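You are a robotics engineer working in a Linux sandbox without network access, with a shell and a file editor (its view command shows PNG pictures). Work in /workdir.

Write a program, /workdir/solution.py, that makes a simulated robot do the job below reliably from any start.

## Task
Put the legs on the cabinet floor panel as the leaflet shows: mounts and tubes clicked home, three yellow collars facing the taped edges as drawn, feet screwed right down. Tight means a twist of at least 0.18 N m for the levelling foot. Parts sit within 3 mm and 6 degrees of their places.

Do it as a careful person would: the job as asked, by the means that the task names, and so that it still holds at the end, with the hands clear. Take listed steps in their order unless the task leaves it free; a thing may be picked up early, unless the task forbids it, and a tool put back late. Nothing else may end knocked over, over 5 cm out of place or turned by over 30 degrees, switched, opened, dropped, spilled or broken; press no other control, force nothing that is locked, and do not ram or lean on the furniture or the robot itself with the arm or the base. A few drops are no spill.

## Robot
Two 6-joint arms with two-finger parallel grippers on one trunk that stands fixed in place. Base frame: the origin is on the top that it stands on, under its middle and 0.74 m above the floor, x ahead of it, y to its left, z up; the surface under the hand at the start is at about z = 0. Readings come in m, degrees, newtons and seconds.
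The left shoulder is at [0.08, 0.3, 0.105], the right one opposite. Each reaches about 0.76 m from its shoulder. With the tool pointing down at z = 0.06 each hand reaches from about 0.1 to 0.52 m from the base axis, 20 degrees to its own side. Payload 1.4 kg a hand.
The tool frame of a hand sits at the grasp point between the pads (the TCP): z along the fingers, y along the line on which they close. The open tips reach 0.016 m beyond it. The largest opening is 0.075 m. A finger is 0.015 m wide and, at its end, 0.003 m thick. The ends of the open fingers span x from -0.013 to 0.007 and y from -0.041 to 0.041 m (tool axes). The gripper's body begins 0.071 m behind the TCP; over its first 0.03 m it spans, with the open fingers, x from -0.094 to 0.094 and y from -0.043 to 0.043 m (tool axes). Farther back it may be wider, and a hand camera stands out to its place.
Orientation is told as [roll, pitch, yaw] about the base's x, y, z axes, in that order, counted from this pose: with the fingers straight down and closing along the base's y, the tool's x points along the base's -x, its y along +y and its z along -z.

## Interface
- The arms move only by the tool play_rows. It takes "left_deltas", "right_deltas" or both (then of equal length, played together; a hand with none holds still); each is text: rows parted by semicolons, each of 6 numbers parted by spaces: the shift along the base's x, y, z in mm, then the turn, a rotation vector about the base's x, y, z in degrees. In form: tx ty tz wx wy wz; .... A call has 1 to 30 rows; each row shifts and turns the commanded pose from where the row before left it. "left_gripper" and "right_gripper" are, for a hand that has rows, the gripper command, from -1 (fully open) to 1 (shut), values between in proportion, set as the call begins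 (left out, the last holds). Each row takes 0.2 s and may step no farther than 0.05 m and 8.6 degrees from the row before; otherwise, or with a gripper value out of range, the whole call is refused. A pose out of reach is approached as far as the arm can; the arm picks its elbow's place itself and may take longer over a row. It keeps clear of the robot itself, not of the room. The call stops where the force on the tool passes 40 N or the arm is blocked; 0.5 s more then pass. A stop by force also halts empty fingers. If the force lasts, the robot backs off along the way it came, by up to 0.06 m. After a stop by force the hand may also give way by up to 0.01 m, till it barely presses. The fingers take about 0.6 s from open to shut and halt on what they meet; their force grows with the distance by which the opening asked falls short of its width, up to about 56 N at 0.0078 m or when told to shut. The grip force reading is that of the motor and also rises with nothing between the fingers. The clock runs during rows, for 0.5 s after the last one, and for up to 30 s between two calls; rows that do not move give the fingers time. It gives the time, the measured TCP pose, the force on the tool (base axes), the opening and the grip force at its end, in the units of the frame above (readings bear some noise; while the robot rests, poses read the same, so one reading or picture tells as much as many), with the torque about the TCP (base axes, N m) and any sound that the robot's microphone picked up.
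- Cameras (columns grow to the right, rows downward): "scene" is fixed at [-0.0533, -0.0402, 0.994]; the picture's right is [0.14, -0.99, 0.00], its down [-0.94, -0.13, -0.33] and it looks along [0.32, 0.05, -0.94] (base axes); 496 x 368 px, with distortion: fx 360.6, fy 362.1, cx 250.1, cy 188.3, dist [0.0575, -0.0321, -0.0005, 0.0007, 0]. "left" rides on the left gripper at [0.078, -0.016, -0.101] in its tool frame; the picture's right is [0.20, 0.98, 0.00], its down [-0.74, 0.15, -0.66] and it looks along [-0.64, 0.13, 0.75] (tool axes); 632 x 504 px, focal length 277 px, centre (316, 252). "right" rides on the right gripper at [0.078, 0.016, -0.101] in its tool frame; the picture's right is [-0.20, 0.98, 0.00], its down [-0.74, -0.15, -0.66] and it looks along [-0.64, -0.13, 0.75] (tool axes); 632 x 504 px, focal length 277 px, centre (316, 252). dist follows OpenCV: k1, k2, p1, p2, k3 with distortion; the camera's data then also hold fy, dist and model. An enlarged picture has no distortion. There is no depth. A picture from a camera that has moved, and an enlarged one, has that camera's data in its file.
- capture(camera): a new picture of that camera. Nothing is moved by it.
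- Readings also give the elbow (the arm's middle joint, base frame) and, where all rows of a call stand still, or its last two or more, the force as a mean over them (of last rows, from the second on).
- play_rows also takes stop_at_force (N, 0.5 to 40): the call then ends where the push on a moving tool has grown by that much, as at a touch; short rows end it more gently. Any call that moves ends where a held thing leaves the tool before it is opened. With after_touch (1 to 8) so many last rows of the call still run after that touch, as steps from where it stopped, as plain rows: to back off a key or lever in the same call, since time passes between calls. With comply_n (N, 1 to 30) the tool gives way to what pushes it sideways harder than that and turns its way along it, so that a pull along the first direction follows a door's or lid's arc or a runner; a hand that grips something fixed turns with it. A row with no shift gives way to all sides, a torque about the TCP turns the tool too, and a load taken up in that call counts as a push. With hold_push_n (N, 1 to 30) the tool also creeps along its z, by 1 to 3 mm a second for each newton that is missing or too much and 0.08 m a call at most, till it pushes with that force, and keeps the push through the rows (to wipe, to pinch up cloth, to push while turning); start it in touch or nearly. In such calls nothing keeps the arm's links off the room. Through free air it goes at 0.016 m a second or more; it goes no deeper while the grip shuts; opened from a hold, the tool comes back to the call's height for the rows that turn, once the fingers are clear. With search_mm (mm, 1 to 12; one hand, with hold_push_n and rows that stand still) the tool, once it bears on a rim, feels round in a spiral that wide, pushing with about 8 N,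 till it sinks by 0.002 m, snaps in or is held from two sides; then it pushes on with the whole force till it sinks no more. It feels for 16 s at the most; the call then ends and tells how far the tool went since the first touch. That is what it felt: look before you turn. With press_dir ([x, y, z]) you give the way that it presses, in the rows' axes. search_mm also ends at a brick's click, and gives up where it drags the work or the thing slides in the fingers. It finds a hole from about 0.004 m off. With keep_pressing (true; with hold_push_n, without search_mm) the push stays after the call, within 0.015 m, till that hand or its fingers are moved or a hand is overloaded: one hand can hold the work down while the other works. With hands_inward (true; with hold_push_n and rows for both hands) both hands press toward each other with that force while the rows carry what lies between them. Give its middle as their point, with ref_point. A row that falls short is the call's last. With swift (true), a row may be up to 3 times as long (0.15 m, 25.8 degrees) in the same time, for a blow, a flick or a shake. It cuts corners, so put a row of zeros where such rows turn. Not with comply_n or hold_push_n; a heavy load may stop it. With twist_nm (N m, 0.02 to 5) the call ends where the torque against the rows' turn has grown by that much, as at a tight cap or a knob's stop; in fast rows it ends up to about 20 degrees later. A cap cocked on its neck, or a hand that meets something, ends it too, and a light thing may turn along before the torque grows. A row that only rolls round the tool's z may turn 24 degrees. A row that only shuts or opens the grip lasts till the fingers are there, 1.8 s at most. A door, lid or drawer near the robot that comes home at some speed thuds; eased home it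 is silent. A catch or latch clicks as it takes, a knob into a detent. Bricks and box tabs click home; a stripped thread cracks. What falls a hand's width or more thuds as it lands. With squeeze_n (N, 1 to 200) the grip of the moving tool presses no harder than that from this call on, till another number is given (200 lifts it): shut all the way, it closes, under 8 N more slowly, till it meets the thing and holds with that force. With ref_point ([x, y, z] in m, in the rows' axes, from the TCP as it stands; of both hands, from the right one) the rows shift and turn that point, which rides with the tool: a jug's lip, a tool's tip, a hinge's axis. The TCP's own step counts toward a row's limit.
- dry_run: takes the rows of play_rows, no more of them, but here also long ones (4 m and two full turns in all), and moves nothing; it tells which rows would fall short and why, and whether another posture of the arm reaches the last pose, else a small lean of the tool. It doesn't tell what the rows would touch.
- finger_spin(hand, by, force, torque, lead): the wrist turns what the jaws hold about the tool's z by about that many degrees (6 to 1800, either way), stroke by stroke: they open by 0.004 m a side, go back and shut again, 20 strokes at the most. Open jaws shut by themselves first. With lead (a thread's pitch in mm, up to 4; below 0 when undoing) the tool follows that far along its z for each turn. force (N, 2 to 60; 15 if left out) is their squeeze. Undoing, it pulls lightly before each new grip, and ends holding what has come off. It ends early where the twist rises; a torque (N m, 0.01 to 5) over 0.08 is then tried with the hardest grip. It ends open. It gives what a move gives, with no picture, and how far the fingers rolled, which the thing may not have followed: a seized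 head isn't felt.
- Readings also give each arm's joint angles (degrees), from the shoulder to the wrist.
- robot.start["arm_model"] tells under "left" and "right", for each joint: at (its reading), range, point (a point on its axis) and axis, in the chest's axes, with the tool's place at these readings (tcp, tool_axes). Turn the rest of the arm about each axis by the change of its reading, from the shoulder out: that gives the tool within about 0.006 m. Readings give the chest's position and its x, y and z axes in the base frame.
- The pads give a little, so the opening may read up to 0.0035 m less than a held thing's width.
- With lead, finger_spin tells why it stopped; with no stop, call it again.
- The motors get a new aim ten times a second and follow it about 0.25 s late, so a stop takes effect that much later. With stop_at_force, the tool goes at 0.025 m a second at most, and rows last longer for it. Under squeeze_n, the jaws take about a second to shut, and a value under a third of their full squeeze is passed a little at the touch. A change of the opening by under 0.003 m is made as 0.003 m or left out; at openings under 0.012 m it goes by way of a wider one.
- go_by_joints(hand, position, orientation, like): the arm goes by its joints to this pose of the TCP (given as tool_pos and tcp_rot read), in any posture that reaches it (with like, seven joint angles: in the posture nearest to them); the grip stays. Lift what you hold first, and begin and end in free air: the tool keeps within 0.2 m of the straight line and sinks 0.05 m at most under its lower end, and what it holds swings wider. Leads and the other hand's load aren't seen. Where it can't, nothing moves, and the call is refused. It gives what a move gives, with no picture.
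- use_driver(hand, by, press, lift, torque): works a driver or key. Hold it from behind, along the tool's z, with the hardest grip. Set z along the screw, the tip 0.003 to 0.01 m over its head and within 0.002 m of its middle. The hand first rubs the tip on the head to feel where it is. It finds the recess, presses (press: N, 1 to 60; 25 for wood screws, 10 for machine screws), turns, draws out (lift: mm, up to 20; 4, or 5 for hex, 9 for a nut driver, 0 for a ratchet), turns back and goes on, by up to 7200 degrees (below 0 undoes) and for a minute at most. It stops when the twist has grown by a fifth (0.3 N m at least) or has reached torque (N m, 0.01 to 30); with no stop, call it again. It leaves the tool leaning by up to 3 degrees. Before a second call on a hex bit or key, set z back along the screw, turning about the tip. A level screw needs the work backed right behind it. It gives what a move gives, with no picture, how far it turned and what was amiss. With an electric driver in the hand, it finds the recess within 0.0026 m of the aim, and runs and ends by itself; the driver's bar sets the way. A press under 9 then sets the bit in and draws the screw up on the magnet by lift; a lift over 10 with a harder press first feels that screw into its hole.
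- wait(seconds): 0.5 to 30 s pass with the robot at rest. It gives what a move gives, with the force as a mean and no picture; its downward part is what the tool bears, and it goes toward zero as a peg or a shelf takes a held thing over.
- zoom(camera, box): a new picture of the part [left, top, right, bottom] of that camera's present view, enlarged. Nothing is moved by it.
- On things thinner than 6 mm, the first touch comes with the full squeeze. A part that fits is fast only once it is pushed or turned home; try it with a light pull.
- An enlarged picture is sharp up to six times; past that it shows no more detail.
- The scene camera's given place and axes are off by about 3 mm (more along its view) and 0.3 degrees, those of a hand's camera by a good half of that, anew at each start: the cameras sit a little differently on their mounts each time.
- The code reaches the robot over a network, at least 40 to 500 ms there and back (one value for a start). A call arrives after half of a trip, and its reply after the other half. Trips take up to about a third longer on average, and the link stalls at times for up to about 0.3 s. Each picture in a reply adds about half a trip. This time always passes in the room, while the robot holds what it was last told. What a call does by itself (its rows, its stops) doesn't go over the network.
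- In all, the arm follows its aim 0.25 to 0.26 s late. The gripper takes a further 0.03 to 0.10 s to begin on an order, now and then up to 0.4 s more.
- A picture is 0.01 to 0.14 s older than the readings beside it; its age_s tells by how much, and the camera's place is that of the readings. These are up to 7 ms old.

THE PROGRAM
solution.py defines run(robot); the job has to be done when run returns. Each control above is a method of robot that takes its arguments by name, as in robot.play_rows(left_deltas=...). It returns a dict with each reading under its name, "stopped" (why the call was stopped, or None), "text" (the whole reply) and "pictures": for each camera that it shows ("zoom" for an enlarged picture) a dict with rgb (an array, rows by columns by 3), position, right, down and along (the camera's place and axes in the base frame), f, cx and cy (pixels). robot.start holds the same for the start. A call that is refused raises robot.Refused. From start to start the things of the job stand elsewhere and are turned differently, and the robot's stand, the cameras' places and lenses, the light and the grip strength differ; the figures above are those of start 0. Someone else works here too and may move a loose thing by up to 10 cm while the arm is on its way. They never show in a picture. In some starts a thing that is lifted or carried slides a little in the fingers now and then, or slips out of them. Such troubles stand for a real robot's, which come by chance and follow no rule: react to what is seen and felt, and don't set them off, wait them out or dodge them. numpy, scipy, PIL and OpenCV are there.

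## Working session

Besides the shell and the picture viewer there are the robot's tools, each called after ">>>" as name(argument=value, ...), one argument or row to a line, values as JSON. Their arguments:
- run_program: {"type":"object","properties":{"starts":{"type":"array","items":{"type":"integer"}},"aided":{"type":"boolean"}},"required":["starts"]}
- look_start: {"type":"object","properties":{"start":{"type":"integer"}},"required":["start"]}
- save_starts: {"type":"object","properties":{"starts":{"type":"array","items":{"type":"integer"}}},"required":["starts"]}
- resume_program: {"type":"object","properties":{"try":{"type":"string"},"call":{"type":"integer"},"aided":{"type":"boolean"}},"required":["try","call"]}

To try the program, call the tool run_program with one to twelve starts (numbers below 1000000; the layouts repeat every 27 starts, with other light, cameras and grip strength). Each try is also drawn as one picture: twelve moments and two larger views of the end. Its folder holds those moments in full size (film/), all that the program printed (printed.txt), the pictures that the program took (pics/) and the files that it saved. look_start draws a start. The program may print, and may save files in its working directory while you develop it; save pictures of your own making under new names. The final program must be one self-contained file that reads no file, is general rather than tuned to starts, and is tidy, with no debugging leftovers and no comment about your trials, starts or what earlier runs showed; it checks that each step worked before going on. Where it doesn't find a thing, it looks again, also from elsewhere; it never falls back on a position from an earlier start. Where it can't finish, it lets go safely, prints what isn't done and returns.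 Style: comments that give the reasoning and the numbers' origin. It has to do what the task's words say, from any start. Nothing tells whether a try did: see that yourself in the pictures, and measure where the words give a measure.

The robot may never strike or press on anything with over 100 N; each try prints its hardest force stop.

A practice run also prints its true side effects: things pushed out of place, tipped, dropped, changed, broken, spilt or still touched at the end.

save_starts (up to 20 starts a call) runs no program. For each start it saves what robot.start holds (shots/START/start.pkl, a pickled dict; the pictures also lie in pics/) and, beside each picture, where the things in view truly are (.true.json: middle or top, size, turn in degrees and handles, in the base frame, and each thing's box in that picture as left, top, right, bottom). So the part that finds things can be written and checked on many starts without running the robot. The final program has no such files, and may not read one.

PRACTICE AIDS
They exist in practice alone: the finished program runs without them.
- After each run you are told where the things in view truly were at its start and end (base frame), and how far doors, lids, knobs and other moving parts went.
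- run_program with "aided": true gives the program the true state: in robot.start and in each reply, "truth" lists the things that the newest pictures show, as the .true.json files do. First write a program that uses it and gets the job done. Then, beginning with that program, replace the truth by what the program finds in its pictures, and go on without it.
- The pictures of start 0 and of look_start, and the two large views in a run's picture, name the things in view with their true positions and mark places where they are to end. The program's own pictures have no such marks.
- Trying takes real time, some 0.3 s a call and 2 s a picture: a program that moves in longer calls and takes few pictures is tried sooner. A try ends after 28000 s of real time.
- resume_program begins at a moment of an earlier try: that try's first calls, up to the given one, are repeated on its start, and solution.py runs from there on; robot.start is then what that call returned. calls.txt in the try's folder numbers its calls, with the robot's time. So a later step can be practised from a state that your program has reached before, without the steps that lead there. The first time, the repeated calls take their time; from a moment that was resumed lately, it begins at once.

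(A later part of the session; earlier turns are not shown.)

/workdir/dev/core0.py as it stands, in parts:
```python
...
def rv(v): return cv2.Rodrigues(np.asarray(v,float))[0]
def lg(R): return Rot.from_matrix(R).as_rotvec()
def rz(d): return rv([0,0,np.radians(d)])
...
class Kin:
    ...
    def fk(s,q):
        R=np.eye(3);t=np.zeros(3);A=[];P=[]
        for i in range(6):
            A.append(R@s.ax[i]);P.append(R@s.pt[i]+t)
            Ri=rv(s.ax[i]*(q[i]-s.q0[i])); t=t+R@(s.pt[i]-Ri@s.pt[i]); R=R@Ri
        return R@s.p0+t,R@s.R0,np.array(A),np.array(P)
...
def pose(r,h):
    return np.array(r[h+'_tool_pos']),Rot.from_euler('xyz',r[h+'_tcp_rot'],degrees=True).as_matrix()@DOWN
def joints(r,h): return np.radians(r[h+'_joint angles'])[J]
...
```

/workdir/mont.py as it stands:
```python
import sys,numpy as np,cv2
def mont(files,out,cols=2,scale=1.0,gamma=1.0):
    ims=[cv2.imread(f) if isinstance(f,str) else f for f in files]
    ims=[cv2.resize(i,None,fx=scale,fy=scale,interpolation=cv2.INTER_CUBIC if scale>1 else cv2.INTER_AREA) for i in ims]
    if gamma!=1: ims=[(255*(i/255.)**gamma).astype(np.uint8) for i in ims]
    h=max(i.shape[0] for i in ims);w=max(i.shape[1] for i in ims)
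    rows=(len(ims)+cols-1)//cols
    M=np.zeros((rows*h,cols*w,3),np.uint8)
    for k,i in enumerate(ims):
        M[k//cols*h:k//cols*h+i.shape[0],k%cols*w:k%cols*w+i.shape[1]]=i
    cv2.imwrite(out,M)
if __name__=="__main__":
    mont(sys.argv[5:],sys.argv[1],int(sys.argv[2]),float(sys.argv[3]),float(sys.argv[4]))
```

```bash
cd /workdir; ls runs; ls runs/*start6; head -40 runs/*_start6/printed.txt; df -h .
```

```text
002_start0
003_start0
004_start0
004_start3
004_start6
cal.pkl
calls.txt
film
film.png
pics
printed.txt
solution.py
left [0.3878 1.1553 0.6892] [ 0.0752 -0.8457  0.6832] [17.6, 4.8, 0.0, 88.1, 76.5, 88.2, -12.2]
left [0.4199 0.2424 0.8889] [ 0.1174  0.1951 -0.3517] [19.2, 1.7, 0.0, 88.8, 75.2, 87.0, -11.7]
left [0.9654 0.1069 0.6971] [-0.0576 -0.2362  0.3835] [22.8, -6.6, 0.0, 89.5, 77.1, 85.4, -12.6]
left [-1.5948  0.5262 -0.6826] [-0.1884  0.0799 -0.08  ] [25.4, -1.1, 0.0, 84.4, 79.1, 83.7, -18.8]
left [-0.6934 -1.3378 -0.452 ] [ 0.2888  0.6671 -0.13  ] [44.2, -3.9, 0.0, 97.5, 72.6, 84.3, -20.2]
left [-0.0958  0.6288  0.3483] [ 0.1821 -0.4229 -0.2221] [41.6, -8.9, 0.0, 103.1, 64.1, 81.7, -21.0]
left [-0.0179  2.4886 -0.3959] [-0.2593  0.3484 -0.0683] [43.0, -7.7, 0.0, 98.0, 60.6, 82.3, -12.7]
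left [ 1.4873 -2.7871  0.3053] [-0.1233 -0.0658 -0.1907] [53.2, -10.1, 0.0, 97.9, 67.5, 86.2, -8.0]
left [-0.4338 -1.0044  2.1385] [-0.0976 -0.4926 -0.0027] [44.6, -8.1, 0.0, 102.4, 71.0, 89.8, -1.9]
left [ 0.2634  0.0659 -3.0708] [ 0.3713  0.6432 -0.2411] [38.9, -13.8, 0.0, 97.9, 81.9, 90.2, 1.3]
left [ 0.5757 -0.2117  2.9082] [-0.0553 -0.7481  0.0874] [29.3, -16.5, 0.0, 108.4, 83.5, 90.5, 1.5]
left [-1.7603  1.519   0.8767] [0.2113 0.4362 0.6425] [25.4, -14.7, 0.0, 108.8, 64.1, 85.7, -10.3]
left [ 1.6727  0.3059 -4.2246] [ 0.21   -0.1833 -0.0393] [21.9, -22.8, 0.0, 104.0, 78.2, 82.5, -19.9]
left [-1.1187  0.3286  2.2791] [ 0.3656  0.0559 -0.6297] [18.1, -32.8, 0.0, 109.5, 67.8, 75.8, -19.3]
left [-0.3877  1.2365  1.8154] [-0.2865  0.204   0.8323] [18.0, -27.0, 0.0, 121.3, 57.7, 71.5, -30.2]
left [ 0.957  -1.1001 -1.5284] [-0.3958  0.053  -0.2816] [34.5, -25.7, 0.0, 107.4, 77.8, 66.6, -46.5]
left [-2.8347 -0.3792  0.0931] [ 0.1162  0.3731 -0.3531] [52.6, -9.7, 0.0, 103.3, 70.2, 77.1, -36.4]
left [ 2.248  -2.9591  1.2979] [-0.1469 -0.5838 -0.1903] [38.8, -7.6, 0.0, 95.0, 82.7, 84.9, -29.6]
left [ 0.0473  4.4014 -0.7289] [0.4634 0.049  0.7374] [48.5, 7.2, 0.0, 77.5, 82.3, 81.0, -34.1]
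left [ 0.147  -2.0201  1.5146] [-0.0067 -0.282  -0.2169] [42.8, 15.5, 0.0, 79.5, 72.8, 71.4, -56.6]
left [ 0.1526 -0.047  -2.2614] [-0.3636  0.326  -0.1806] [23.6, -1.3, 0.0, 95.6, 77.0, 76.3, -55.4]
left [-1.7554  1.4231 -2.7583] [ 0.823   0.2379 -0.0458] [16.5, -4.5, 0.0, 86.6, 76.8, 60.6, -51.9]
left [ 3.5576 -1.0086  4.2007] [-0.4478 -0.1408  0.6512] [10.9, -9.1, 0.0, 101.5, 80.9, 53.4, -79.1]
left [-1.2067  0.6049  0.6943] [-0.6052  0.3666 -0.5381] [47.9, -21.4, 0.0, 111.7, 77.8, 85.7, -17.2]
left [-0.8547  2.3727 -1.7668] [0.359  0.1424 0.1213] [53.9, 1.5, 0.0, 85.6, 75.9, 90.1, -0.1]
left [ 0.8926 -1.0056  1.2772] [-0.3603 -0.0233 -0.2317] [66.3, 17.9, 0.0, 75.0, 77.6, 92.0, 12.8]
left [-1.5894 -1.3417 -1.0489] [0.6219 0.2155 0.043 ] [66.0, 15.8, 0.0, 78.5, 72.6, 95.4, 20.7]
left [ 3.645  -0.9954  0.1171] [-0.4888 -0.2498  0.5266] [66.5, 9.5, 0.0, 79.5, 73.1, 97.6, 22.8]
left [-2.2665  1.9078  1.6725] [ 0.0929 -0.0224 -0.5322] [67.0, 11.6, 0.0, 77.7, 80.4, 103.6, 51.9]
left [-0.5087  0.0376 -0.5473] [0.1899 0.3202 0.453 ] [63.9, 5.7, 0.0, 83.8, 71.0, 109.9, 43.8]
left [1.0339 0.833  0.757 ] [-0.3828 -0.3526 -0.4905] [69.2, 13.7, 0.0, 81.1, 72.7, 123.9, 69.1]
left [ 0.0334 -2.9677 -0.6667] [ 0.3493 -0.4397  0.3079] [49.2, 10.6, 0.0, 82.3, 83.7, 98.6, 67.0]
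left [-2.7284  0.5969  0.6543] [ 0.1784  0.7495 -0.2694] [46.1, -7.9, 0.0, 95.0, 82.5, 98.7, 39.0]
left [-0.5637 -0.6987  0.9945] [-0.3915 -0.0666 -0.0699] [41.8, -2.6, 0.0, 96.1, 68.6, 100.5, 30.3]
left [ 3.3884  0.5854 -2.0527] [ 0.5171 -0.5747 -0.2695] [31.5, -21.1, 0.0, 112.1, 78.7, 97.5, 33.5]
left [-2.2913  1.5441  2.427 ] [0.3639 0.7563 0.2998] [31.7, -30.7, 0.0, 119.8, 58.0, 96.6, 9.9]
right [ 2.3042 -1.2818  1.04  ] [ 0.1918 -0.047  -0.0713] [50.1, 3.2, 0.0, 90.5, 72.8, 90.7, 3.4]
right [0.8345 0.9946 0.0532] [-0.1855 -0.4633 -0.2589] [51.1, -7.6, 0.0, 96.7, 75.6, 89.9, -2.2]
right [-2.1539 -0.7452 -1.413 ] [-0.1219  0.4691  0.4208] [47.3, -10.0, 0.0, 98.3, 58.9, 83.8, -9.0]
right [-1.7349  1.9151  1.9044] [ 0.2822 -0.2349  0.3409] [38.1, -0.5, 0.0, 93.6, 58.7, 84.1, -10.8]
Filesystem      Size  Used Avail Use% Mounted on
/dev/vda        252G  1.8G   80G   3% /
```

```bash
cd /workdir; cat > t2.py <<'EOF'
exec(open('dev/core0.py').read())
import sys
from mont import mont
HOLES=np.array([[sx*.088+a*.016,sy*.092+b*.016,0] for sx in(-1,1) for sy in(-1,1) for a in(-1,1) for b in(-1,1)])
def blobs(rgb):
    g=cv2.cvtColor(rgb,cv2.COLOR_RGB2GRAY).astype(np.float32)
    bg=cv2.morphologyEx(cv2.GaussianBlur(g,(0,0),1),cv2.MORPH_CLOSE,np.ones((25,25),np.uint8))
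    r=g/np.maximum(bg,1)
    m=((r<0.72)&(bg>90)).astype(np.uint8)
    n,l,st,ce=cv2.connectedComponentsWithStats(m)
    out=[]
    for i in range(1,n):
        if 8<st[i,4]<500 and st[i,4]>0.55*st[i,2]*st[i,3] and max(st[i,2:4])<3*min(st[i,2:4]): out.append(ce[i])
    return np.array(out)
def camR(p): return Rot.from_matrix(np.array([p['right'],p['down'],p['along']]).T).as_matrix()
def proj(P,o,R,p):
    X=(P-o)@R; return X[:,:2]/X[:,2:]*p['f']+[p['cx'],p['cy']]
if __name__=="__main__":
  for s in (0,3,6):
    D=pickle.load(open(f'runs/004_start{s}/cal.pkl','rb'))
    T=[t for t in D['start']['truth'] if 'panel' in t['name']][0]
    H=HOLES@rz(T['yaw']+90).T+np.array(T['centre'])+[0,0,.009]
    ims=[];res=[]
    for L in D['log']:
        p=L['pic'];B=blobs(p['rgb']);o=np.array(p['position']);R=camR(p)
        best=None
        for wx in np.arange(-7,7.1,1):
          for wy in np.arange(-7,7.1,1):
            U=proj(H,o,R@rv(np.radians([wx,wy,0])),p); d=np.linalg.norm(U[:,None]-B[None],axis=2).min(1)
            sc=np.exp(-d**2/50).sum()
            if best is None or sc>best[0]: best=(sc,wx,wy)
        x=np.r_[0,0,0,np.radians(best[1:]),0]
        for tol in (10,7,4,2):
            U=proj(H,o+x[:3],R@rv(x[3:]),p); dd=np.linalg.norm(U[:,None]-B[None],axis=2); j=dd.argmin(1); ok=dd.min(1)<tol
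            if ok.sum()<4: break
            f=least_squares(lambda x:(proj(H[ok],o+x[:3],R@rv(x[3:]),p)-B[j[ok]]).ravel(),x); x=f.x
        im=p['rgb'][:,:,::-1].copy()
        for u in proj(H,o,R,p): cv2.circle(im,tuple(int(v) for v in u),3,(0,0,255),1)
        for u in U[ok]: cv2.circle(im,tuple(int(v) for v in u),8,(0,255,0),1)
        ims.append(im)
        if ok.sum()>=8:
            tp,tR=pose(L['r'],L['h']); dR=R@rv(x[3:])@R.T; tt=o+x[:3]+dR@(tp-o)
            res.append(dict(h=L['h'],q=joints(L['r'],L['h']),idx=np.where(ok)[0],uv=B[j[ok]],o=o,R=R,tp=tp,tR=tR,dR=dR,tt=tt))
            if s==0 and len(res)%3==0: print(L['h'],ok.sum(),round(np.sqrt(np.mean(f.fun**2)),2),'tcp',np.round((tt-tp)*1000,1),'rot',np.round(np.degrees(lg(dR)),1),np.round(np.degrees(res[-1]['q'])))
    for h in('left','right'):
        E=np.array([np.r_[1000*(r['tt']-r['tp']),np.degrees(lg(r['tR'].T@r['dR']@r['tR']))] for r in res if r['h']==h]); print(s,h,len(E),np.round(E.mean(0),1),np.round(E.std(0),1))
    pickle.dump((D['start'],T,res),open(f'v/cal{s}.pkl','wb'))
    if s==0: mont(ims[::12],'v/a.png',3,0.8)
EOF
python3 t2.py
```

```text
left 14 0.11 tcp [-0.2  3.5 -0.7] rot [0.7 0.2 2.9] [ 43.  -9. 101.  74.  84. -20.]
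left 11 0.09 tcp [-0.6  3.6 -1.3] rot [0.3 0.6 2.6] [ 53. -16. 102.  68.  86.  -8.]
left 13 0.23 tcp [-0.7  4.3 -1.5] rot [ 0.3 -0.   2.8] [54. -4. 90. 76. 90.  0.]
left 13 0.06 tcp [-0.4  3.1 -3.7] rot [ 0.7 -0.4  2.6] [68.  4. 86. 73. 98. 23.]
left 14 0.12 tcp [0.9 3.3 0.5] rot [ 0.4 -0.5  2.6] [ 45. -14. 100.  82.  99.  39.]
left 11 0.31 tcp [-0.8  2.9  1.1] rot [-0.2  0.3  2.6] [ 23. -19. 112.  65.  86. -10.]
left 8 0.23 tcp [-8.3  1.6  3.1] rot [-0.4  0.3  2.8] [ 12. -37. 111.  71.  75. -20.]
left 14 0.1 tcp [-1.7  2.8  0.8] rot [0.5 0.7 2.7] [ 21.  -6. 100.  77.  76. -55.]
left 8 0.05 tcp [-1.9  3.  -0.3] rot [1.6 0.8 2.6] [ 42.  10.  87.  71.  71. -57.]
left 13 0.1 tcp [-1.1  4.4 -1.2] rot [1.1 0.5 2.7] [ 52. -15. 107.  71.  77. -37.]
left 15 0.09 tcp [ 1.4  4.  -3. ] rot [ 0.4 -0.9  2.7] [ 67.   6.  84.  80. 104.  52.]
left 12 0.1 tcp [ 1.4  4.5 -1.4] rot [ 0.7 -1.1  2.5] [48.  5. 89. 83. 98. 66.]
right 9 0.07 tcp [-9.1  6.5  1.4] rot [1.4 0.6 0.7] [ 52.  -6.  98.  75.  87. -13.]
right 15 0.1 tcp [-8.9  5.8  2.4] rot [1.4 0.  0.8] [ 46.  -8.  97.  68.  75. -31.]
right 11 0.35 tcp [-7.9  3.   3.6] rot [ 1.3 -0.6  0.8] [ 42. -16. 117.  45.  62. -35.]
right 11 0.06 tcp [-8.5  5.5  2.7] rot [1.2 0.2 0.7] [ 52. -21. 115.  60.  80. -20.]
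right 10 0.12 tcp [-5.5  3.9  2.1] rot [ 1.8 -0.1  0.2] [ 34.   9.  84.  74.  70. -56.]
right 10 0.07 tcp [-6.1  4.4  2.6] rot [1.5 0.1 0.2] [ 47.   7.  92.  70.  59. -68.]
right 10 0.09 tcp [-7.4  4.9  1.2] rot [1.6 0.1 0.8] [ 42.  13.  70.  77.  71. -43.]
right 12 0.1 tcp [-7.5  4.6 -1.7] rot [0.8 0.8 0.6] [64. 18. 74. 68. 91.  3.]
right 10 0.07 tcp [-9.4  5.3 -2.2] rot [1.1 0.8 0.5] [ 61.  13.  80.  76. 112.  63.]
right 11 0.09 tcp [-8.6  5.6 -0.6] rot [1.2 0.5 0.8] [53. 20. 62. 77. 94.  9.]
right 13 0.1 tcp [-10.9   6.2  -0.3] rot [1.  0.8 0.8] [ 63. -12. 102.  72. 110.  46.]
0 left 36 [-0.6  3.4 -0.3 -0.7  0.2 -2.5] [1.7 1.  1.6 0.5 0.6 0.2]
0 right 35 [-8.2  4.9  1.2 -0.8 -0.9 -0.4] [1.5 1.8 2.3 0.7 0.8 0.3]
3 left 36 [ -8.1 -10.5   3.9   0.2  -2.4   0.7] [2.6 2.6 2.5 1.3 0.8 0.6]
3 right 33 [-2.2 -5.6 -1.5 -0.5  0.7  1.2] [1.1 1.  1.4 0.6 0.5 0.4]
6 left 31 [ 0.2 -1.1  1.8 -1.3 -0.4  2.8] [4.  1.5 1.2 0.9 0.8 0.5]
6 right 36 [ 0.3  0.3 -2.2  1.1  0.2  2.6] [2.2 1.2 0.7 0.4 0.8 0.2]
```

View /workdir/v/a.png

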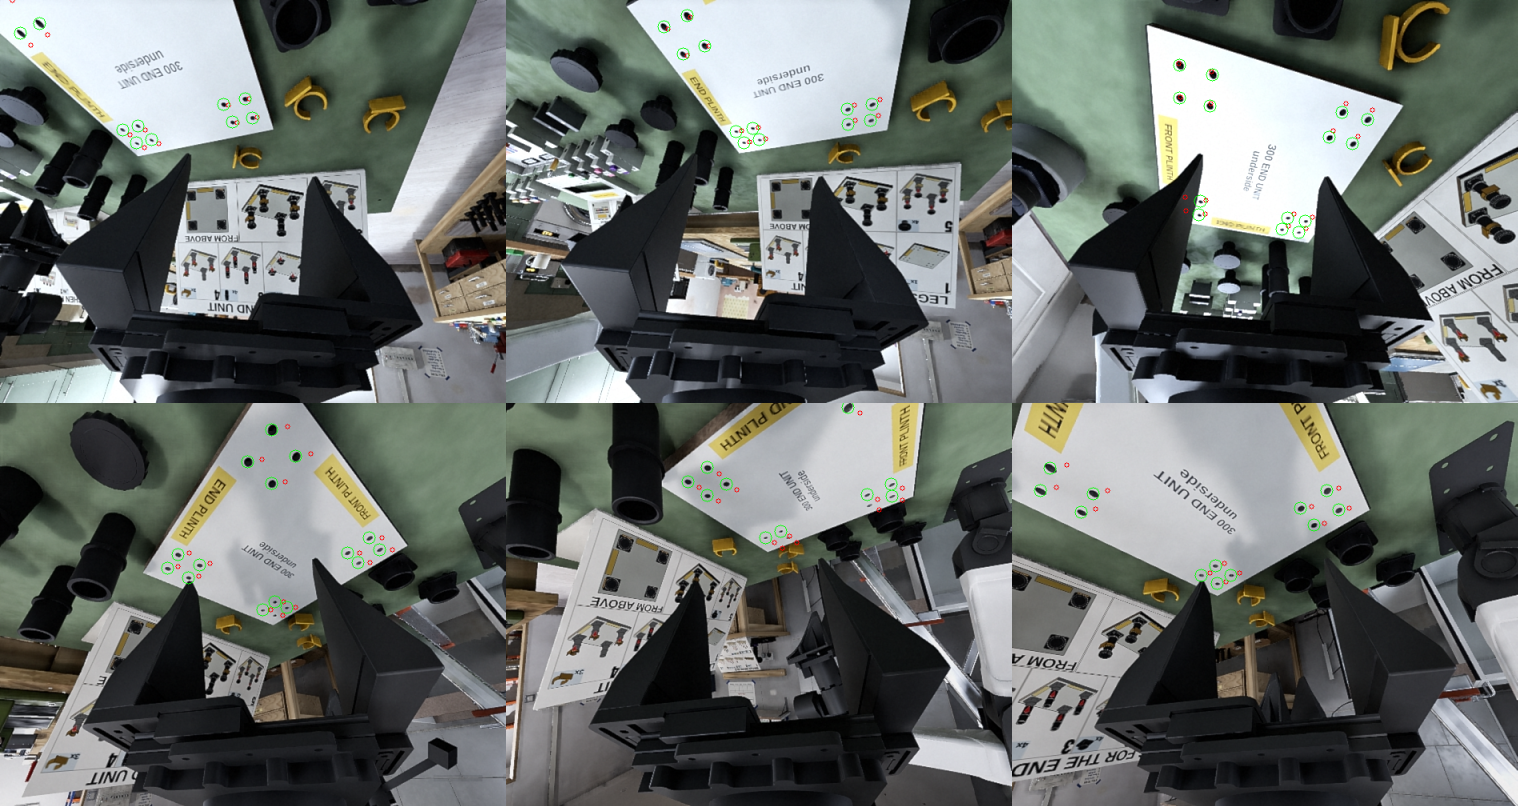

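```bash
cd /workdir; cat > t3.py <<'EOF'
exec(open('t2.py').read().split('if __name__')[0])
def grav(kin,q):
    p,R,A,P=kin.fk(q)
    ms=[((P[1]+P[2])/2,1.4,2),((P[2]+P[3])/2,1.0,3),((P[3]+P[4])/2,0.45,4),(P[5],0.4,5),(p-R[:,2]*0.11,0.6,6)]
    tau=np.zeros(6)
    for c,m,k in ms:
        for i in range(k): tau[i]+=A[i]@np.cross(c-P[i],[0,0,-9.81*m])
    return tau,p,R,A,P
for s in (0,3,6):
  start,T,res=pickle.load(open(f'v/cal{s}.pkl','rb'))
  for h in('left','right'):
    kin=Kin(start,h); rs=[r for r in res if r['h']==h and len(r['idx'])>=9]
    for mode in ('off','cam','flex','sign','lash'):
        rows=[];y=[];prev=None
        for r in rs:
            tau,p,R,A,P=grav(kin,r['q']); c=r['o']
            Jm=np.vstack([np.cross(A,r['tp']-P).T,A.T])
            cols=[Jm]
            # panel pose error
            C=np.array(T['centre']); Pn=np.zeros((6,3)); Pn[0,0]=Pn[1,1]=1; Pn[:3,2]=np.cross([0,0,1],r['tp']-C); Pn[5,2]=1
            cols.append(Pn)
            if mode!='off':
                cols.append(np.vstack([np.c_[R,np.cross(R.T,r['tp']-c).T],np.c_[0*R,R]]))
            if mode in('flex','sign','lash'): cols.append((Jm*tau)[:,1:5])
            if mode in('sign','lash'): cols.append((Jm*np.tanh(tau/0.1))[:,[1,4]])
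            if mode=='lash': cols.append(Jm*(np.sign(r['q']-prev) if prev is not None else 0))
            prev=r['q']
            W=np.array([1000]*3+[200]*3)
            rows.append(np.hstack(cols)*W[:,None]); y.append(np.r_[r['tt']-r['tp'],lg(r['dR'])]*W)
        X=np.vstack(rows);y=np.concatenate(y)
        sig=np.r_[[.03]*6,.001,.001,.01,[.002]*3,[.003]*3,[.01]*4,[.01]*2,[.01]*6][:X.shape[1]]
        x=np.linalg.solve(X.T@X/.3**2+np.diag(1/sig**2),X.T@y/.3**2); e=(y-X@x).reshape(-1,6)
        print(s,h,mode,'rms mm',np.round(e[:,:3].std(0),2),'deg',np.round(np.degrees(e[:,3:].std(0)/200),2), *( ['off',np.round(np.degrees(x[:6]),1),'cam',np.round(x[9:12]*1000,1),np.round(np.degrees(x[12:15]),2),'fl',np.round(np.degrees(x[15:]),2)] if mode in('flex','lash') else []))
EOF
python3 t3.py
```

```text
0 left off rms mm [0.58 1.11 1.57] deg [0.29 0.12 0.16]
0 left cam rms mm [0.56 0.63 1.44] deg [0.22 0.13 0.17]
0 left flex rms mm [0.49 0.62 1.35] deg [0.2  0.15 0.17] off [ 0.  -0.  -1.2  0.6  0.8  2.9] cam [-0.4  0.7  1. ] [-0.28 -0.31 -0.04] fl [0.08 0.21 0.18 0.29]
0 left sign rms mm [0.49 0.62 1.35] deg [0.2  0.15 0.17]
0 left lash rms mm [0.46 0.45 1.28] deg [0.18 0.16 0.13] off [ 0.   0.  -0.9  0.5  0.8  2.9] cam [-0.8  0.7  1. ] [-0.29 -0.31 -0.04] fl [ 0.08  0.14  0.21  0.52  0.   -0.03 -0.11 -0.09 -0.02 -0.03 -0.01 -0.04]
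0 right off rms mm [1.09 1.8  1.21] deg [0.35 0.25 0.28]
0 right cam rms mm [1.08 1.7  1.24] deg [0.35 0.25 0.28]
0 right flex rms mm [0.94 1.64 1.16] deg [0.33 0.28 0.28] off [ 0.6 -0.3  2.9 -1.3 -1.6 -0.7] cam [ 0.1  0.7 -2. ] [ 0.05 -0.   -0.01] fl [ 0.07 -0.52  0.67 -0.32]
0 right sign rms mm [0.94 1.64 1.16] deg [0.33 0.28 0.28]
0 right lash rms mm [0.7  1.54 1.13] deg [0.33 0.26 0.27] off [ 0.6 -0.1  2.1 -1.3 -1.6 -0.7] cam [-0.7  0.5 -2. ] [ 0.04  0.01 -0.  ] fl [ 0.06 -0.39  0.54 -0.25 -0.01  0.05 -0.16 -0.01  0.   -0.   -0.02 -0.  ]
3 left off rms mm [0.72 1.12 1.64] deg [0.38 0.23 0.16]
3 left cam rms mm [0.56 0.73 1.57] deg [0.33 0.22 0.17]
3 left flex rms mm [0.56 0.71 1.41] deg [0.29 0.22 0.17] off [ 1.5 -0.4 -1.7 -2.8 -0.8 -0.9] cam [ 0.8 -0.9 -3.3] [-0.27 -0.34  0.02] fl [ 0.12  0.35 -0.   -0.21]
3 left sign rms mm [0.55 0.71 1.41] deg [0.29 0.22 0.17]
3 left lash rms mm [0.52 0.67 1.35] deg [0.29 0.21 0.14] off [ 1.5 -0.3 -1.  -2.8 -0.7 -0.9] cam [ 0.5 -0.9 -3.5] [-0.25 -0.35  0.02] fl [ 0.12  0.21  0.01  0.03 -0.04 -0.06 -0.08 -0.05  0.04  0.   -0.04 -0.03]
3 right off rms mm [1.04 0.88 0.9 ] deg [0.15 0.12 0.17]
3 right cam rms mm [0.73 0.74 0.75] deg [0.14 0.12 0.18]
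3 right flex rms mm [0.68 0.67 0.69] deg [0.14 0.09 0.17] off [-0.6 -0.4  0.3  0.8 -0.8  0.7] cam [ 1.5 -0.7 -1.3] [ 0.03 -0.11  0.01] fl [0.05 0.02 0.34 0.39]
3 right sign rms mm [0.68 0.67 0.68] deg [0.14 0.09 0.17]
3 right lash rms mm [0.57 0.47 0.66] deg [0.14 0.09 0.12] off [-0.6 -0.2 -0.2  0.9 -0.8  0.7] cam [ 1.6 -0.6 -0.9] [ 0.02 -0.12  0.01] fl [ 0.04  0.07  0.36 -0.39 -0.02  0.08 -0.12  0.01  0.02  0.01 -0.05 -0.07]
6 left off rms mm [4.02 1.24 1.2 ] deg [0.43 1.   0.14]
6 left cam rms mm [3.61 1.12 1.16] deg [0.33 0.9  0.13]
6 left flex rms mm [3.64 1.06 1.14] deg [0.28 0.91 0.13] off [ 1.5  0.8 -2.   0.9  1.4 -2.2] cam [3.9 1.9 1.4] [-0.36 -0.87 -0.04] fl [ 0.02  0.11  0.57 -1.17]
6 left sign rms mm [3.66 1.03 1.13] deg [0.27 0.9  0.13]
6 left lash rms mm [3.56 0.89 1.12] deg [0.29 0.9  0.09] off [ 1.5  0.7 -2.7  0.9  1.5 -2.2] cam [3.3 2.3 1.2] [-0.35 -0.88 -0.05] fl [ 0.04  0.25  0.21  0.63  0.08 -0.29 -0.11 -0.15 -0.08 -0.08 -0.06 -0.07]
6 right off rms mm [1.53 0.92 1.18] deg [0.17 0.17 0.22]
6 right cam rms mm [1.17 0.65 0.88] deg [0.17 0.16 0.22]
6 right flex rms mm [1.1  0.63 0.8 ] deg [0.16 0.16 0.22] off [ 0.3 -0.8  0.4 -0.2  1.5  3.2] cam [-1.7  0.9  2. ] [0.13 0.03 0.02] fl [0.07 0.04 0.3  0.48]
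6 right sign rms mm [1.1  0.63 0.8 ] deg [0.16 0.16 0.22]
6 right lash rms mm [1.12 0.49 0.73] deg [0.15 0.15 0.16] off [ 0.3 -0.4  0.3 -0.2  1.5  3.2] cam [-1.8  0.7  2. ] [0.1  0.03 0.03] fl [ 0.04  0.03  0.31  0.18 -0.04  0.04 -0.12  0.06  0.04 -0.   -0.04 -0.07]
```

```bash
cd /workdir; cat > t4.py <<'EOF'
exec(open('t3.py').read().split('for s in (0,3,6)')[0])
import matplotlib; matplotlib.use('Agg'); import matplotlib.pyplot as plt
fig,ax=plt.subplots(6,6,figsize=(17,12));k=0
for s in (0,3,6):
  start,T,res=pickle.load(open(f'v/cal{s}.pkl','rb'))
  for h in('left','right'):
    kin=Kin(start,h); rs=[r for r in res if r['h']==h]
    Q=np.array([r['q'] for r in rs]); dq=[]
    for r in rs:
        tau,p,R,A,P=grav(kin,r['q']); Jm=np.vstack([np.cross(A,r['tp']-P).T,A.T])
        dq.append(np.degrees(np.linalg.solve(Jm,np.r_[r['tt']-r['tp'],lg(r['dR'])])))
    dq=np.array(dq); sg=np.sign(np.diff(Q,axis=0,prepend=Q[:1]))
    for j in range(6):
        ax[k,j].scatter(np.degrees(Q[:,j]),dq[:,j],c=sg[:,j],cmap='bwr',s=[8 if len(r['idx'])<11 else 30 for r in rs]); m=np.median(dq[:,j]); ax[k,j].set_ylim(m-1.5,m+1.5)
    k+=1
plt.tight_layout();plt.savefig('v/a.png',dpi=90)
EOF
python3 t4.py
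```

```text
Traceback (most recent call last):
  File "/workdir/t4.py", line 2, in <module>
    import matplotlib; matplotlib.use('Agg'); import matplotlib.pyplot as plt
    ^^^^^^^^^^^^^^^^^
ModuleNotFoundError: No module named 'matplotlib'
```

View /workdir/v/a.png

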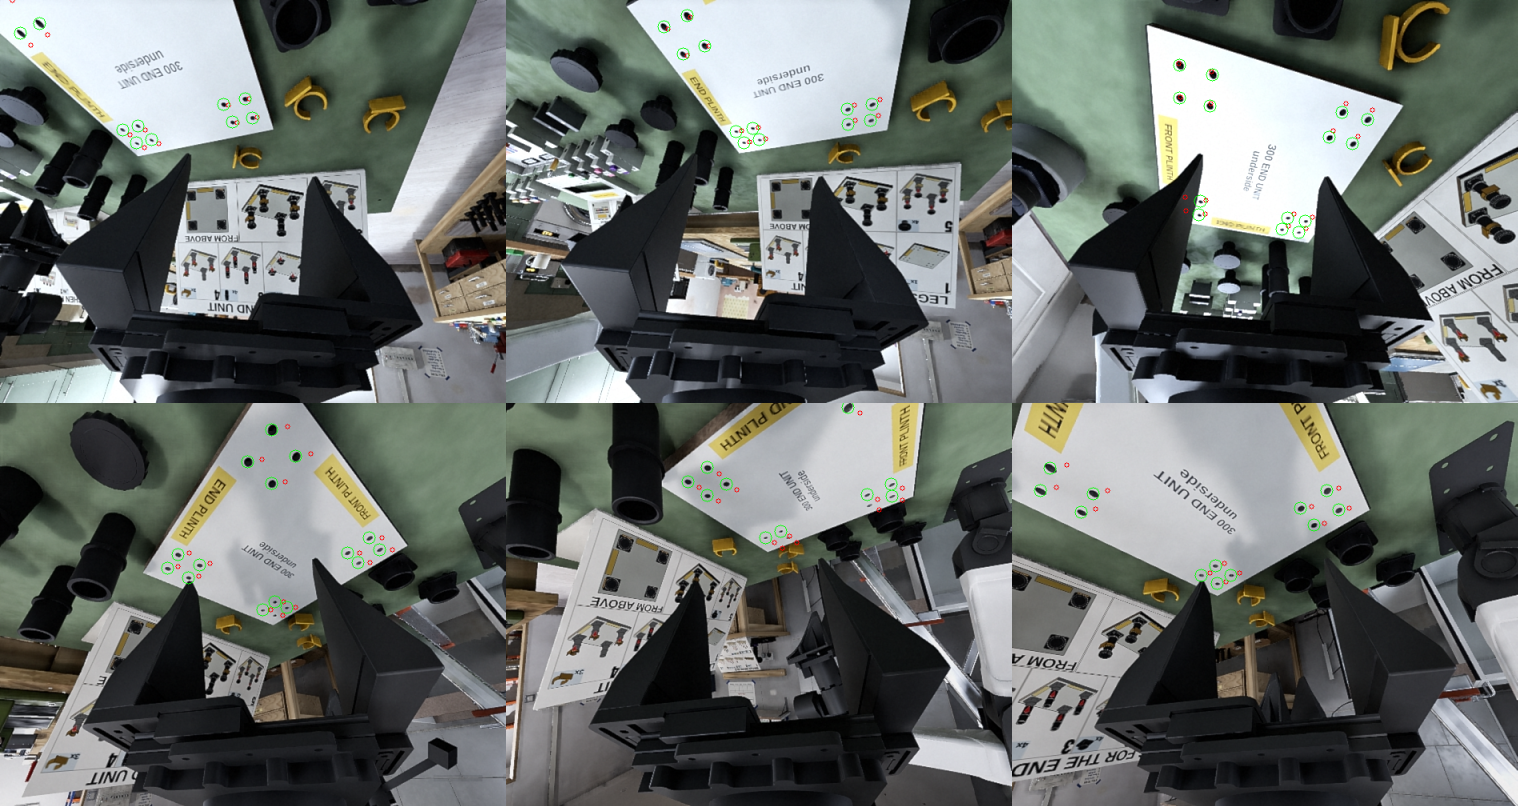

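```bash
cd /workdir; cat > plot.py <<'EOF'
import numpy as np,cv2
def scat(x,y,c=None,size=(220,160),yl=None,title='',line=False):
    w,h=size; im=np.full((h,w,3),255,np.uint8); x=np.asarray(x,float);y=np.asarray(y,float)
    if yl is None: yl=(y.min()-1e-6,y.max()+1e-6)
    X=8+(x-x.min())/(np.ptp(x)+1e-9)*(w-16); Y=h-8-(y-yl[0])/(yl[1]-yl[0])*(h-16)
    for i in range(len(x)):
        cv2.circle(im,(int(X[i]),int(Y[i])),2,(0,0,0) if c is None else ((0,0,255) if c[i]>0 else (255,0,0)),-1)
        if line and i: cv2.line(im,(int(X[i]),int(Y[i])),(int(X[i-1]),int(Y[i-1])),(120,120,120))
    cv2.rectangle(im,(0,0),(w-1,h-1),(0,0,0)); cv2.putText(im,f'{title} x{x.min():.3g}..{x.max():.3g} y{yl[0]:.3g}..{yl[1]:.3g}',(3,11),0,.33,(0,100,0))
    return im
EOF
cat > t4.py <<'EOF'
exec(open('t3.py').read().split('for s in (0,3,6)')[0])
from plot import scat
ims=[]
for s in (0,3,6):
  start,T,res=pickle.load(open(f'v/cal{s}.pkl','rb'))
  for h in('left','right'):
    kin=Kin(start,h); rs=[r for r in res if r['h']==h]
    Q=np.array([r['q'] for r in rs]); dq=[]
    for r in rs:
        tau,p,R,A,P=grav(kin,r['q']); Jm=np.vstack([np.cross(A,r['tp']-P).T,A.T])
        dq.append(np.degrees(np.linalg.solve(Jm,np.r_[r['tt']-r['tp'],lg(r['dR'])])))
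    dq=np.array(dq); sg=np.sign(np.diff(Q,axis=0,prepend=Q[:1]))
    for j in range(6):
        m=np.median(dq[:,j]); ims.append(scat(np.degrees(Q[:,j]),dq[:,j],sg[:,j],yl=(m-1.5,m+1.5),title=f'{s}{h[0]}{j+1}'))
mont(ims,'v/a.png',6)
EOF
python3 t4.py
```

```text
(no output)
```

View /workdir/v/a.png

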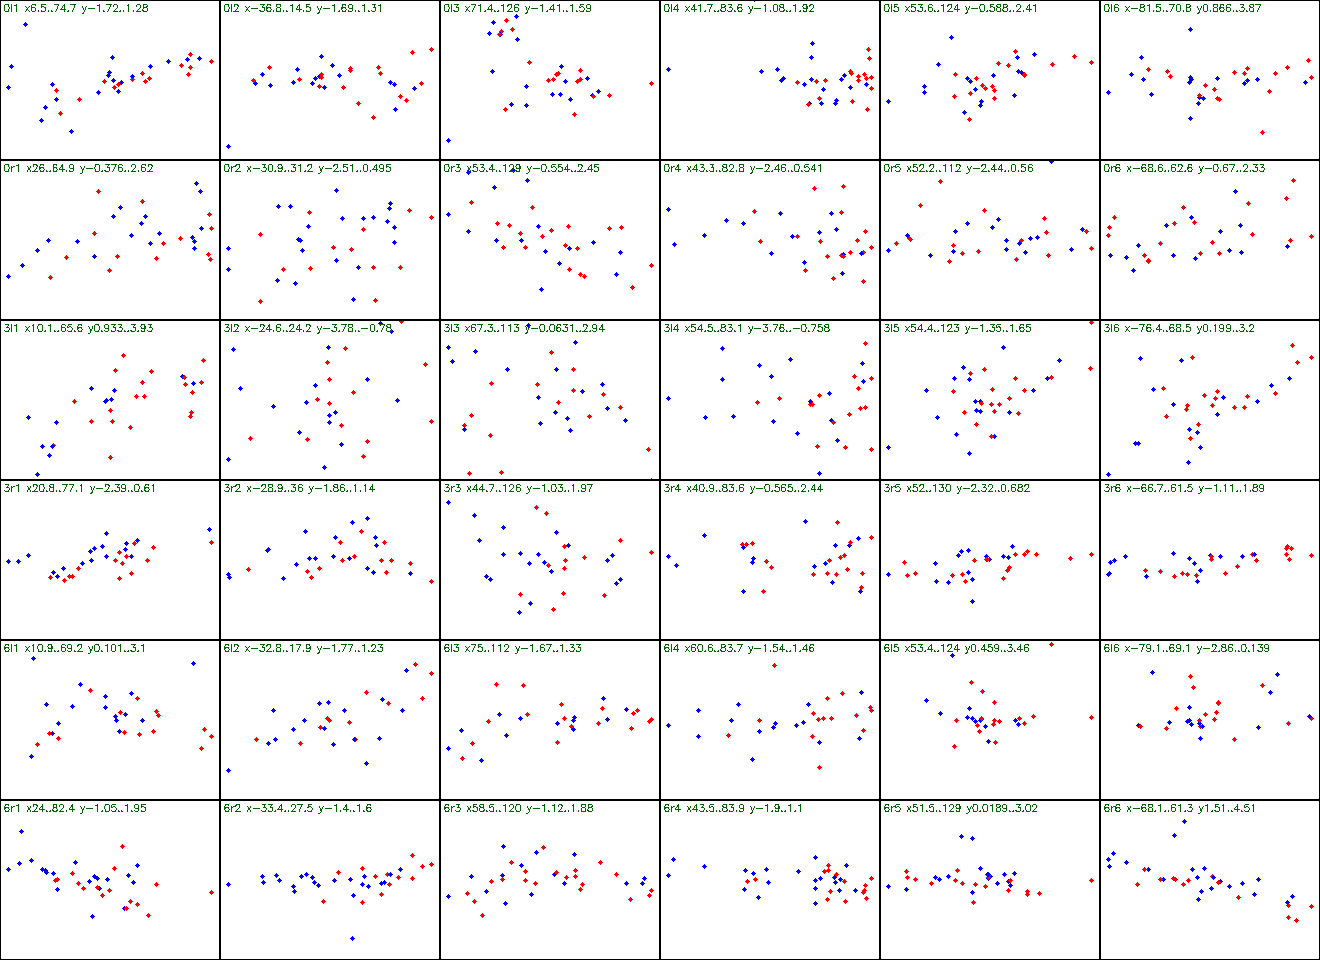

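```bash
cd /workdir; cat > t5.py <<'EOF'
exec(open('t3.py').read().split('for s in (0,3,6)')[0])
def cols(kin,r,prev,C):
    tau,p,R,A,P=grav(kin,r['q']); tp=r['tp']
    Jm=np.vstack([np.cross(A,tp-P).T,A.T]); d={}
    d['off']=(Jm,.03)
    Pn=np.zeros((6,3)); Pn[0,0]=Pn[1,1]=1; Pn[:3,2]=np.cross([0,0,1],tp-C); Pn[5,2]=1
    d['panel']=(Pn,np.array([.001,.001,.01]))
    fr=lambda R,c:np.vstack([np.c_[R,np.cross(R.T,tp-c).T],np.c_[0*R,R]])
    d['cam']=(fr(R,r['o']),np.r_[[.002]*3,[.003]*3])
    d['flex']=((Jm*tau)[:,1:5],.01)
    d['lash']=(Jm*(np.sign(r['q']-prev) if prev is not None else 0),.005)
    d['base']=(fr(np.eye(3),P[0]),np.r_[[.005]*3,[.02]*3])
    d['tool']=(fr(R,tp),np.r_[[.005]*3,[.04]*3])
    d['gain']=(Jm*(r['q']-kin.q0),.02)
    d['sin']=(np.c_[Jm*np.sin(r['q']),Jm*np.cos(r['q'])],.01)
    d['sin2']=(np.c_[Jm*np.sin(2*r['q']),Jm*np.cos(2*r['q'])],.005)
    Rl=np.eye(3);G=[]
    for i in range(5):
        Rl=Rl@rv(kin.ax[i]*(r['q'][i]-kin.q0[i])); G.append(fr(Rl,P[i+1]))
    d['len']=(np.hstack([g[:,:3] for g in G]),.002)
    d['twist']=(np.hstack([g[:,3:] for g in G]),.01)
    return d
for s in (0,3,6):
  start,T,res=pickle.load(open(f'v/cal{s}.pkl','rb'))
  for h in('left','right'):
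    kin=Kin(start,h); rs=[r for r in res if r['h']==h]
    H=HOLES@rz(T['yaw']+90).T+np.array(T['centre'])+[0,0,.009]; pic=dict(f=277,cx=316,cy=252)
    Ds=[];prev=None
    for r in rs:
        d=cols(kin,r,prev,np.array(T['centre']));prev=r['q']
        x0=np.r_[r['tt']-r['tp'],lg(r['dR'])]
        def pr(x):
            dR=rv(x[3:]); return proj(H[r['idx']],r['tp']+x[:3]+dR@(r['o']-r['tp']),dR@r['R'],pic).ravel()
        if np.std(pr(x0)-r['uv'].ravel())>0.2: continue
        Jp=np.array([(pr(x0+e*1e-5)-pr(x0))/1e-5 for e in np.eye(6)]).T
        Cv=np.linalg.inv(Jp.T@Jp)*.12**2+np.diag([.0003]*3+[.001]*3)**2
        Ds.append((d,x0,np.linalg.cholesky(np.linalg.inv(Cv)).T))
    out=[]
    for extra in (['none'],['base'],['tool'],['gain'],['sin'],['sin2'],['len'],['twist'],['lash'],['base','tool'],['base','tool','lash'],['base','tool','lash','gain'],['base','tool','lash','len','twist'],['base','tool','lash','len','twist','sin','sin2']):
        keys=['off','panel','cam','flex']+[e for e in extra if e!='none']
        X0=[np.hstack([d[k][0]*d[k][1] for k in keys]) for d,_,_ in Ds]
        X=np.vstack([W@x for x,(d,y,W) in zip(X0,Ds)]);y=np.concatenate([W@y for d,y,W in Ds])
        Am=X.T@X+np.eye(X.shape[1]); x=np.linalg.solve(Am,X.T@y)
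        nll=((y-X@x)**2).sum()+x@x+np.linalg.slogdet(Am)[1]
        e=np.array([y-x0@x for x0,(d,y,W) in zip(X0,Ds)])
        out.append(f"{'+'.join(k[:3] for k in extra)}:{nll:.0f}/{1000*np.sqrt((e[:,:3]**2).sum(1).mean()):.2f}")
    print(s,h,len(Ds),' '.join(out))
EOF
python3 t5.py
```

```text
0 left 31 non:1372/1.62 bas:544/0.87 too:1381/1.62 gai:1363/1.59 sin:1341/1.56 sin:1320/1.56 len:1204/1.42 twi:1156/1.48 las:1215/1.48 bas+too:559/0.87 bas+too+las:371/0.62 bas+too+las+gai:388/0.62 bas+too+las+len+twi:396/0.59 bas+too+las+len+twi+sin+sin:416/0.57
0 right 30 non:1072/1.30 bas:490/0.87 too:1088/1.30 gai:1011/1.32 sin:981/1.29 sin:1015/1.28 len:848/0.96 twi:761/1.02 las:789/1.10 bas+too:506/0.87 bas+too+las:310/0.66 bas+too+las+gai:323/0.64 bas+too+las+len+twi:338/0.59 bas+too+las+len+twi+sin+sin:368/0.57
3 left 30 non:1634/1.78 bas:590/0.91 too:1643/1.78 gai:1630/1.76 sin:1612/1.75 sin:1597/1.75 len:1314/1.55 twi:1331/1.63 las:1378/1.61 bas+too:604/0.91 bas+too+las:386/0.70 bas+too+las+gai:399/0.70 bas+too+las+len+twi:403/0.66 bas+too+las+len+twi+sin+sin:418/0.65
3 right 31 non:892/1.16 bas:613/0.90 too:907/1.16 gai:861/1.10 sin:813/1.08 sin:817/1.08 len:695/0.84 twi:713/0.93 las:621/0.98 bas+too:627/0.90 bas+too+las:371/0.69 bas+too+las+gai:368/0.68 bas+too+las+len+twi:380/0.64 bas+too+las+len+twi+sin+sin:408/0.61
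6 left 28 non:687/1.20 bas:454/0.83 too:699/1.20 gai:697/1.18 sin:646/1.12 sin:635/1.12 len:627/1.16 twi:637/1.16 las:544/1.09 bas+too:468/0.83 bas+too+las:284/0.67 bas+too+las+gai:297/0.65 bas+too+las+len+twi:315/0.64 bas+too+las+len+twi+sin+sin:341/0.62
6 right 32 non:879/1.00 bas:604/0.88 too:891/1.00 gai:845/0.98 sin:817/0.98 sin:823/0.98 len:832/0.92 twi:679/0.90 las:480/0.68 bas+too:616/0.87 bas+too+las:314/0.50 bas+too+las+gai:326/0.50 bas+too+las+len+twi:345/0.49 bas+too+las+len+twi+sin+sin:375/0.49
```

```bash
cd /workdir; python3 - <<'EOF'
src=open('t5.py').read()
src=src.replace("for extra in (['none'],['base'],['tool'],['gain'],['sin'],['sin2'],['len'],['twist'],['lash'],['base','tool'],['base','tool','lash'],['base','tool','lash','gain'],['base','tool','lash','len','twist'],['base','tool','lash','len','twist','sin','sin2']):","for extra in (['base','lash'],):")
src=src.replace("    print(s,h,len(Ds),' '.join(out))","""    print(s,h,len(Ds),' '.join(out),np.round(e.std(0)*[1000,1000,1000,57,57,57],2))
    i=0;sd=np.sqrt(np.diag(np.linalg.inv(Am)));o=''
    for k in keys:
        n=Ds[0][0][k][0].shape[1]; v=x[i:i+n]*Ds[0][0][k][1]; i+=n
        u={'panel':[1000,1000,57.3],'cam':[1000]*3+[57.3]*3,'base':[1000]*3+[57.3]*3}.get(k,57.3)
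        o+=f' {k} {np.round(v*u,2)}'
    print('   ',o)""")
exec(src)
print([np.round(grav(kin,r['q'])[0],1) for r in rs[:6]])
EOF
```

```text
0 left 31 bas+las:356/0.62 [0.3  0.34 0.42 0.1  0.08 0.08]
     off [-0.03  0.62 -0.42  0.42  0.27  2.94] panel [ 0.06  0.14 -0.27] cam [-1.08  1.1   0.6   0.04 -0.08 -0.04] flex [0.04 0.06 0.31 0.33] base [ 1.5   3.58 -0.53  0.14 -1.13  0.01] lash [-0.12 -0.01 -0.02 -0.   -0.06 -0.04]
0 right 30 bas+las:295/0.66 [0.35 0.33 0.44 0.09 0.07 0.06]
     off [-0.32  0.61 -0.59 -0.7  -2.27 -0.71] panel [-0.22 -0.08 -0.38] cam [-0.66  0.29 -1.21 -0.18  0.1  -0.01] flex [0.03 0.01 0.21 0.16] base [-5.39 -1.93 -1.91 -0.21 -1.02 -0.14] lash [-0.14 -0.01 -0.   -0.01 -0.05 -0.03]
3 left 30 bas+las:370/0.70 [0.36 0.39 0.42 0.09 0.09 0.11]
     off [ 0.01  0.72 -0.12 -3.16 -1.55 -0.84] panel [-0.45  0.1   0.52] cam [ 0.11 -0.53 -1.77  0.02 -0.07  0.02] flex [0.03 0.04 0.26 0.18] base [-11.33   2.46   2.12   0.32  -1.19  -0.  ] lash [-0.13 -0.03 -0.02  0.   -0.07 -0.04]
3 right 31 bas+las:355/0.69 [0.44 0.39 0.34 0.08 0.06 0.09]
     off [-0.4   0.16 -1.02  1.52 -1.12  0.96] panel [ 0.11 -0.03  0.21] cam [ 1.05 -0.74 -1.88 -0.05 -0.01  0.02] flex [0.04 0.11 0.2  0.5 ] base [ 2.64 -0.76 -4.06  0.01 -0.69 -0.18] lash [-0.12 -0.01  0.   -0.01 -0.07 -0.05]
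6 left 28 bas+las:270/0.67 [0.43 0.27 0.38 0.09 0.07 0.09]
     off [ 0.09  0.37 -0.4  -0.74  0.95 -2.88] panel [-0.11 -0.12  0.32] cam [ 0.01  1.17 -1.64 -0.04 -0.05  0.01] flex [0.04 0.16 0.23 0.12] base [-2.65 -3.09  1.21 -0.03 -0.87 -0.04] lash [-0.13 -0.01 -0.01 -0.   -0.07 -0.03]
6 right 32 bas+las:302/0.50 [0.29 0.27 0.3  0.08 0.07 0.08]
     off [ 0.26 -0.17 -0.22 -0.14  1.04  3.36] panel [ 0.07 -0.08  0.29] cam [-2.28  0.65  1.57  0.04  0.12  0.02] flex [0.05 0.11 0.21 0.4 ] base [ 1.87 -2.05 -1.22 -0.1  -0.63  0.11] lash [-0.14 -0.03 -0.01 -0.02 -0.04 -0.  ]
[array([ 0. ,  5.4,  4.9,  0.2,  0. , -0. ]), array([ 0. ,  3.8,  4.9,  0.2, -0. ,  0. ]), array([ 0. ,  3.8,  5.2,  0.6,  0. , -0. ]), array([ 0. ,  5.2,  5.2,  0.5,  0. , -0. ]), array([ 0. ,  5.9,  4.9,  0.4, -0. , -0. ]), array([ 0. ,  5.2,  4.7,  0.3, -0. ,  0. ])]
```

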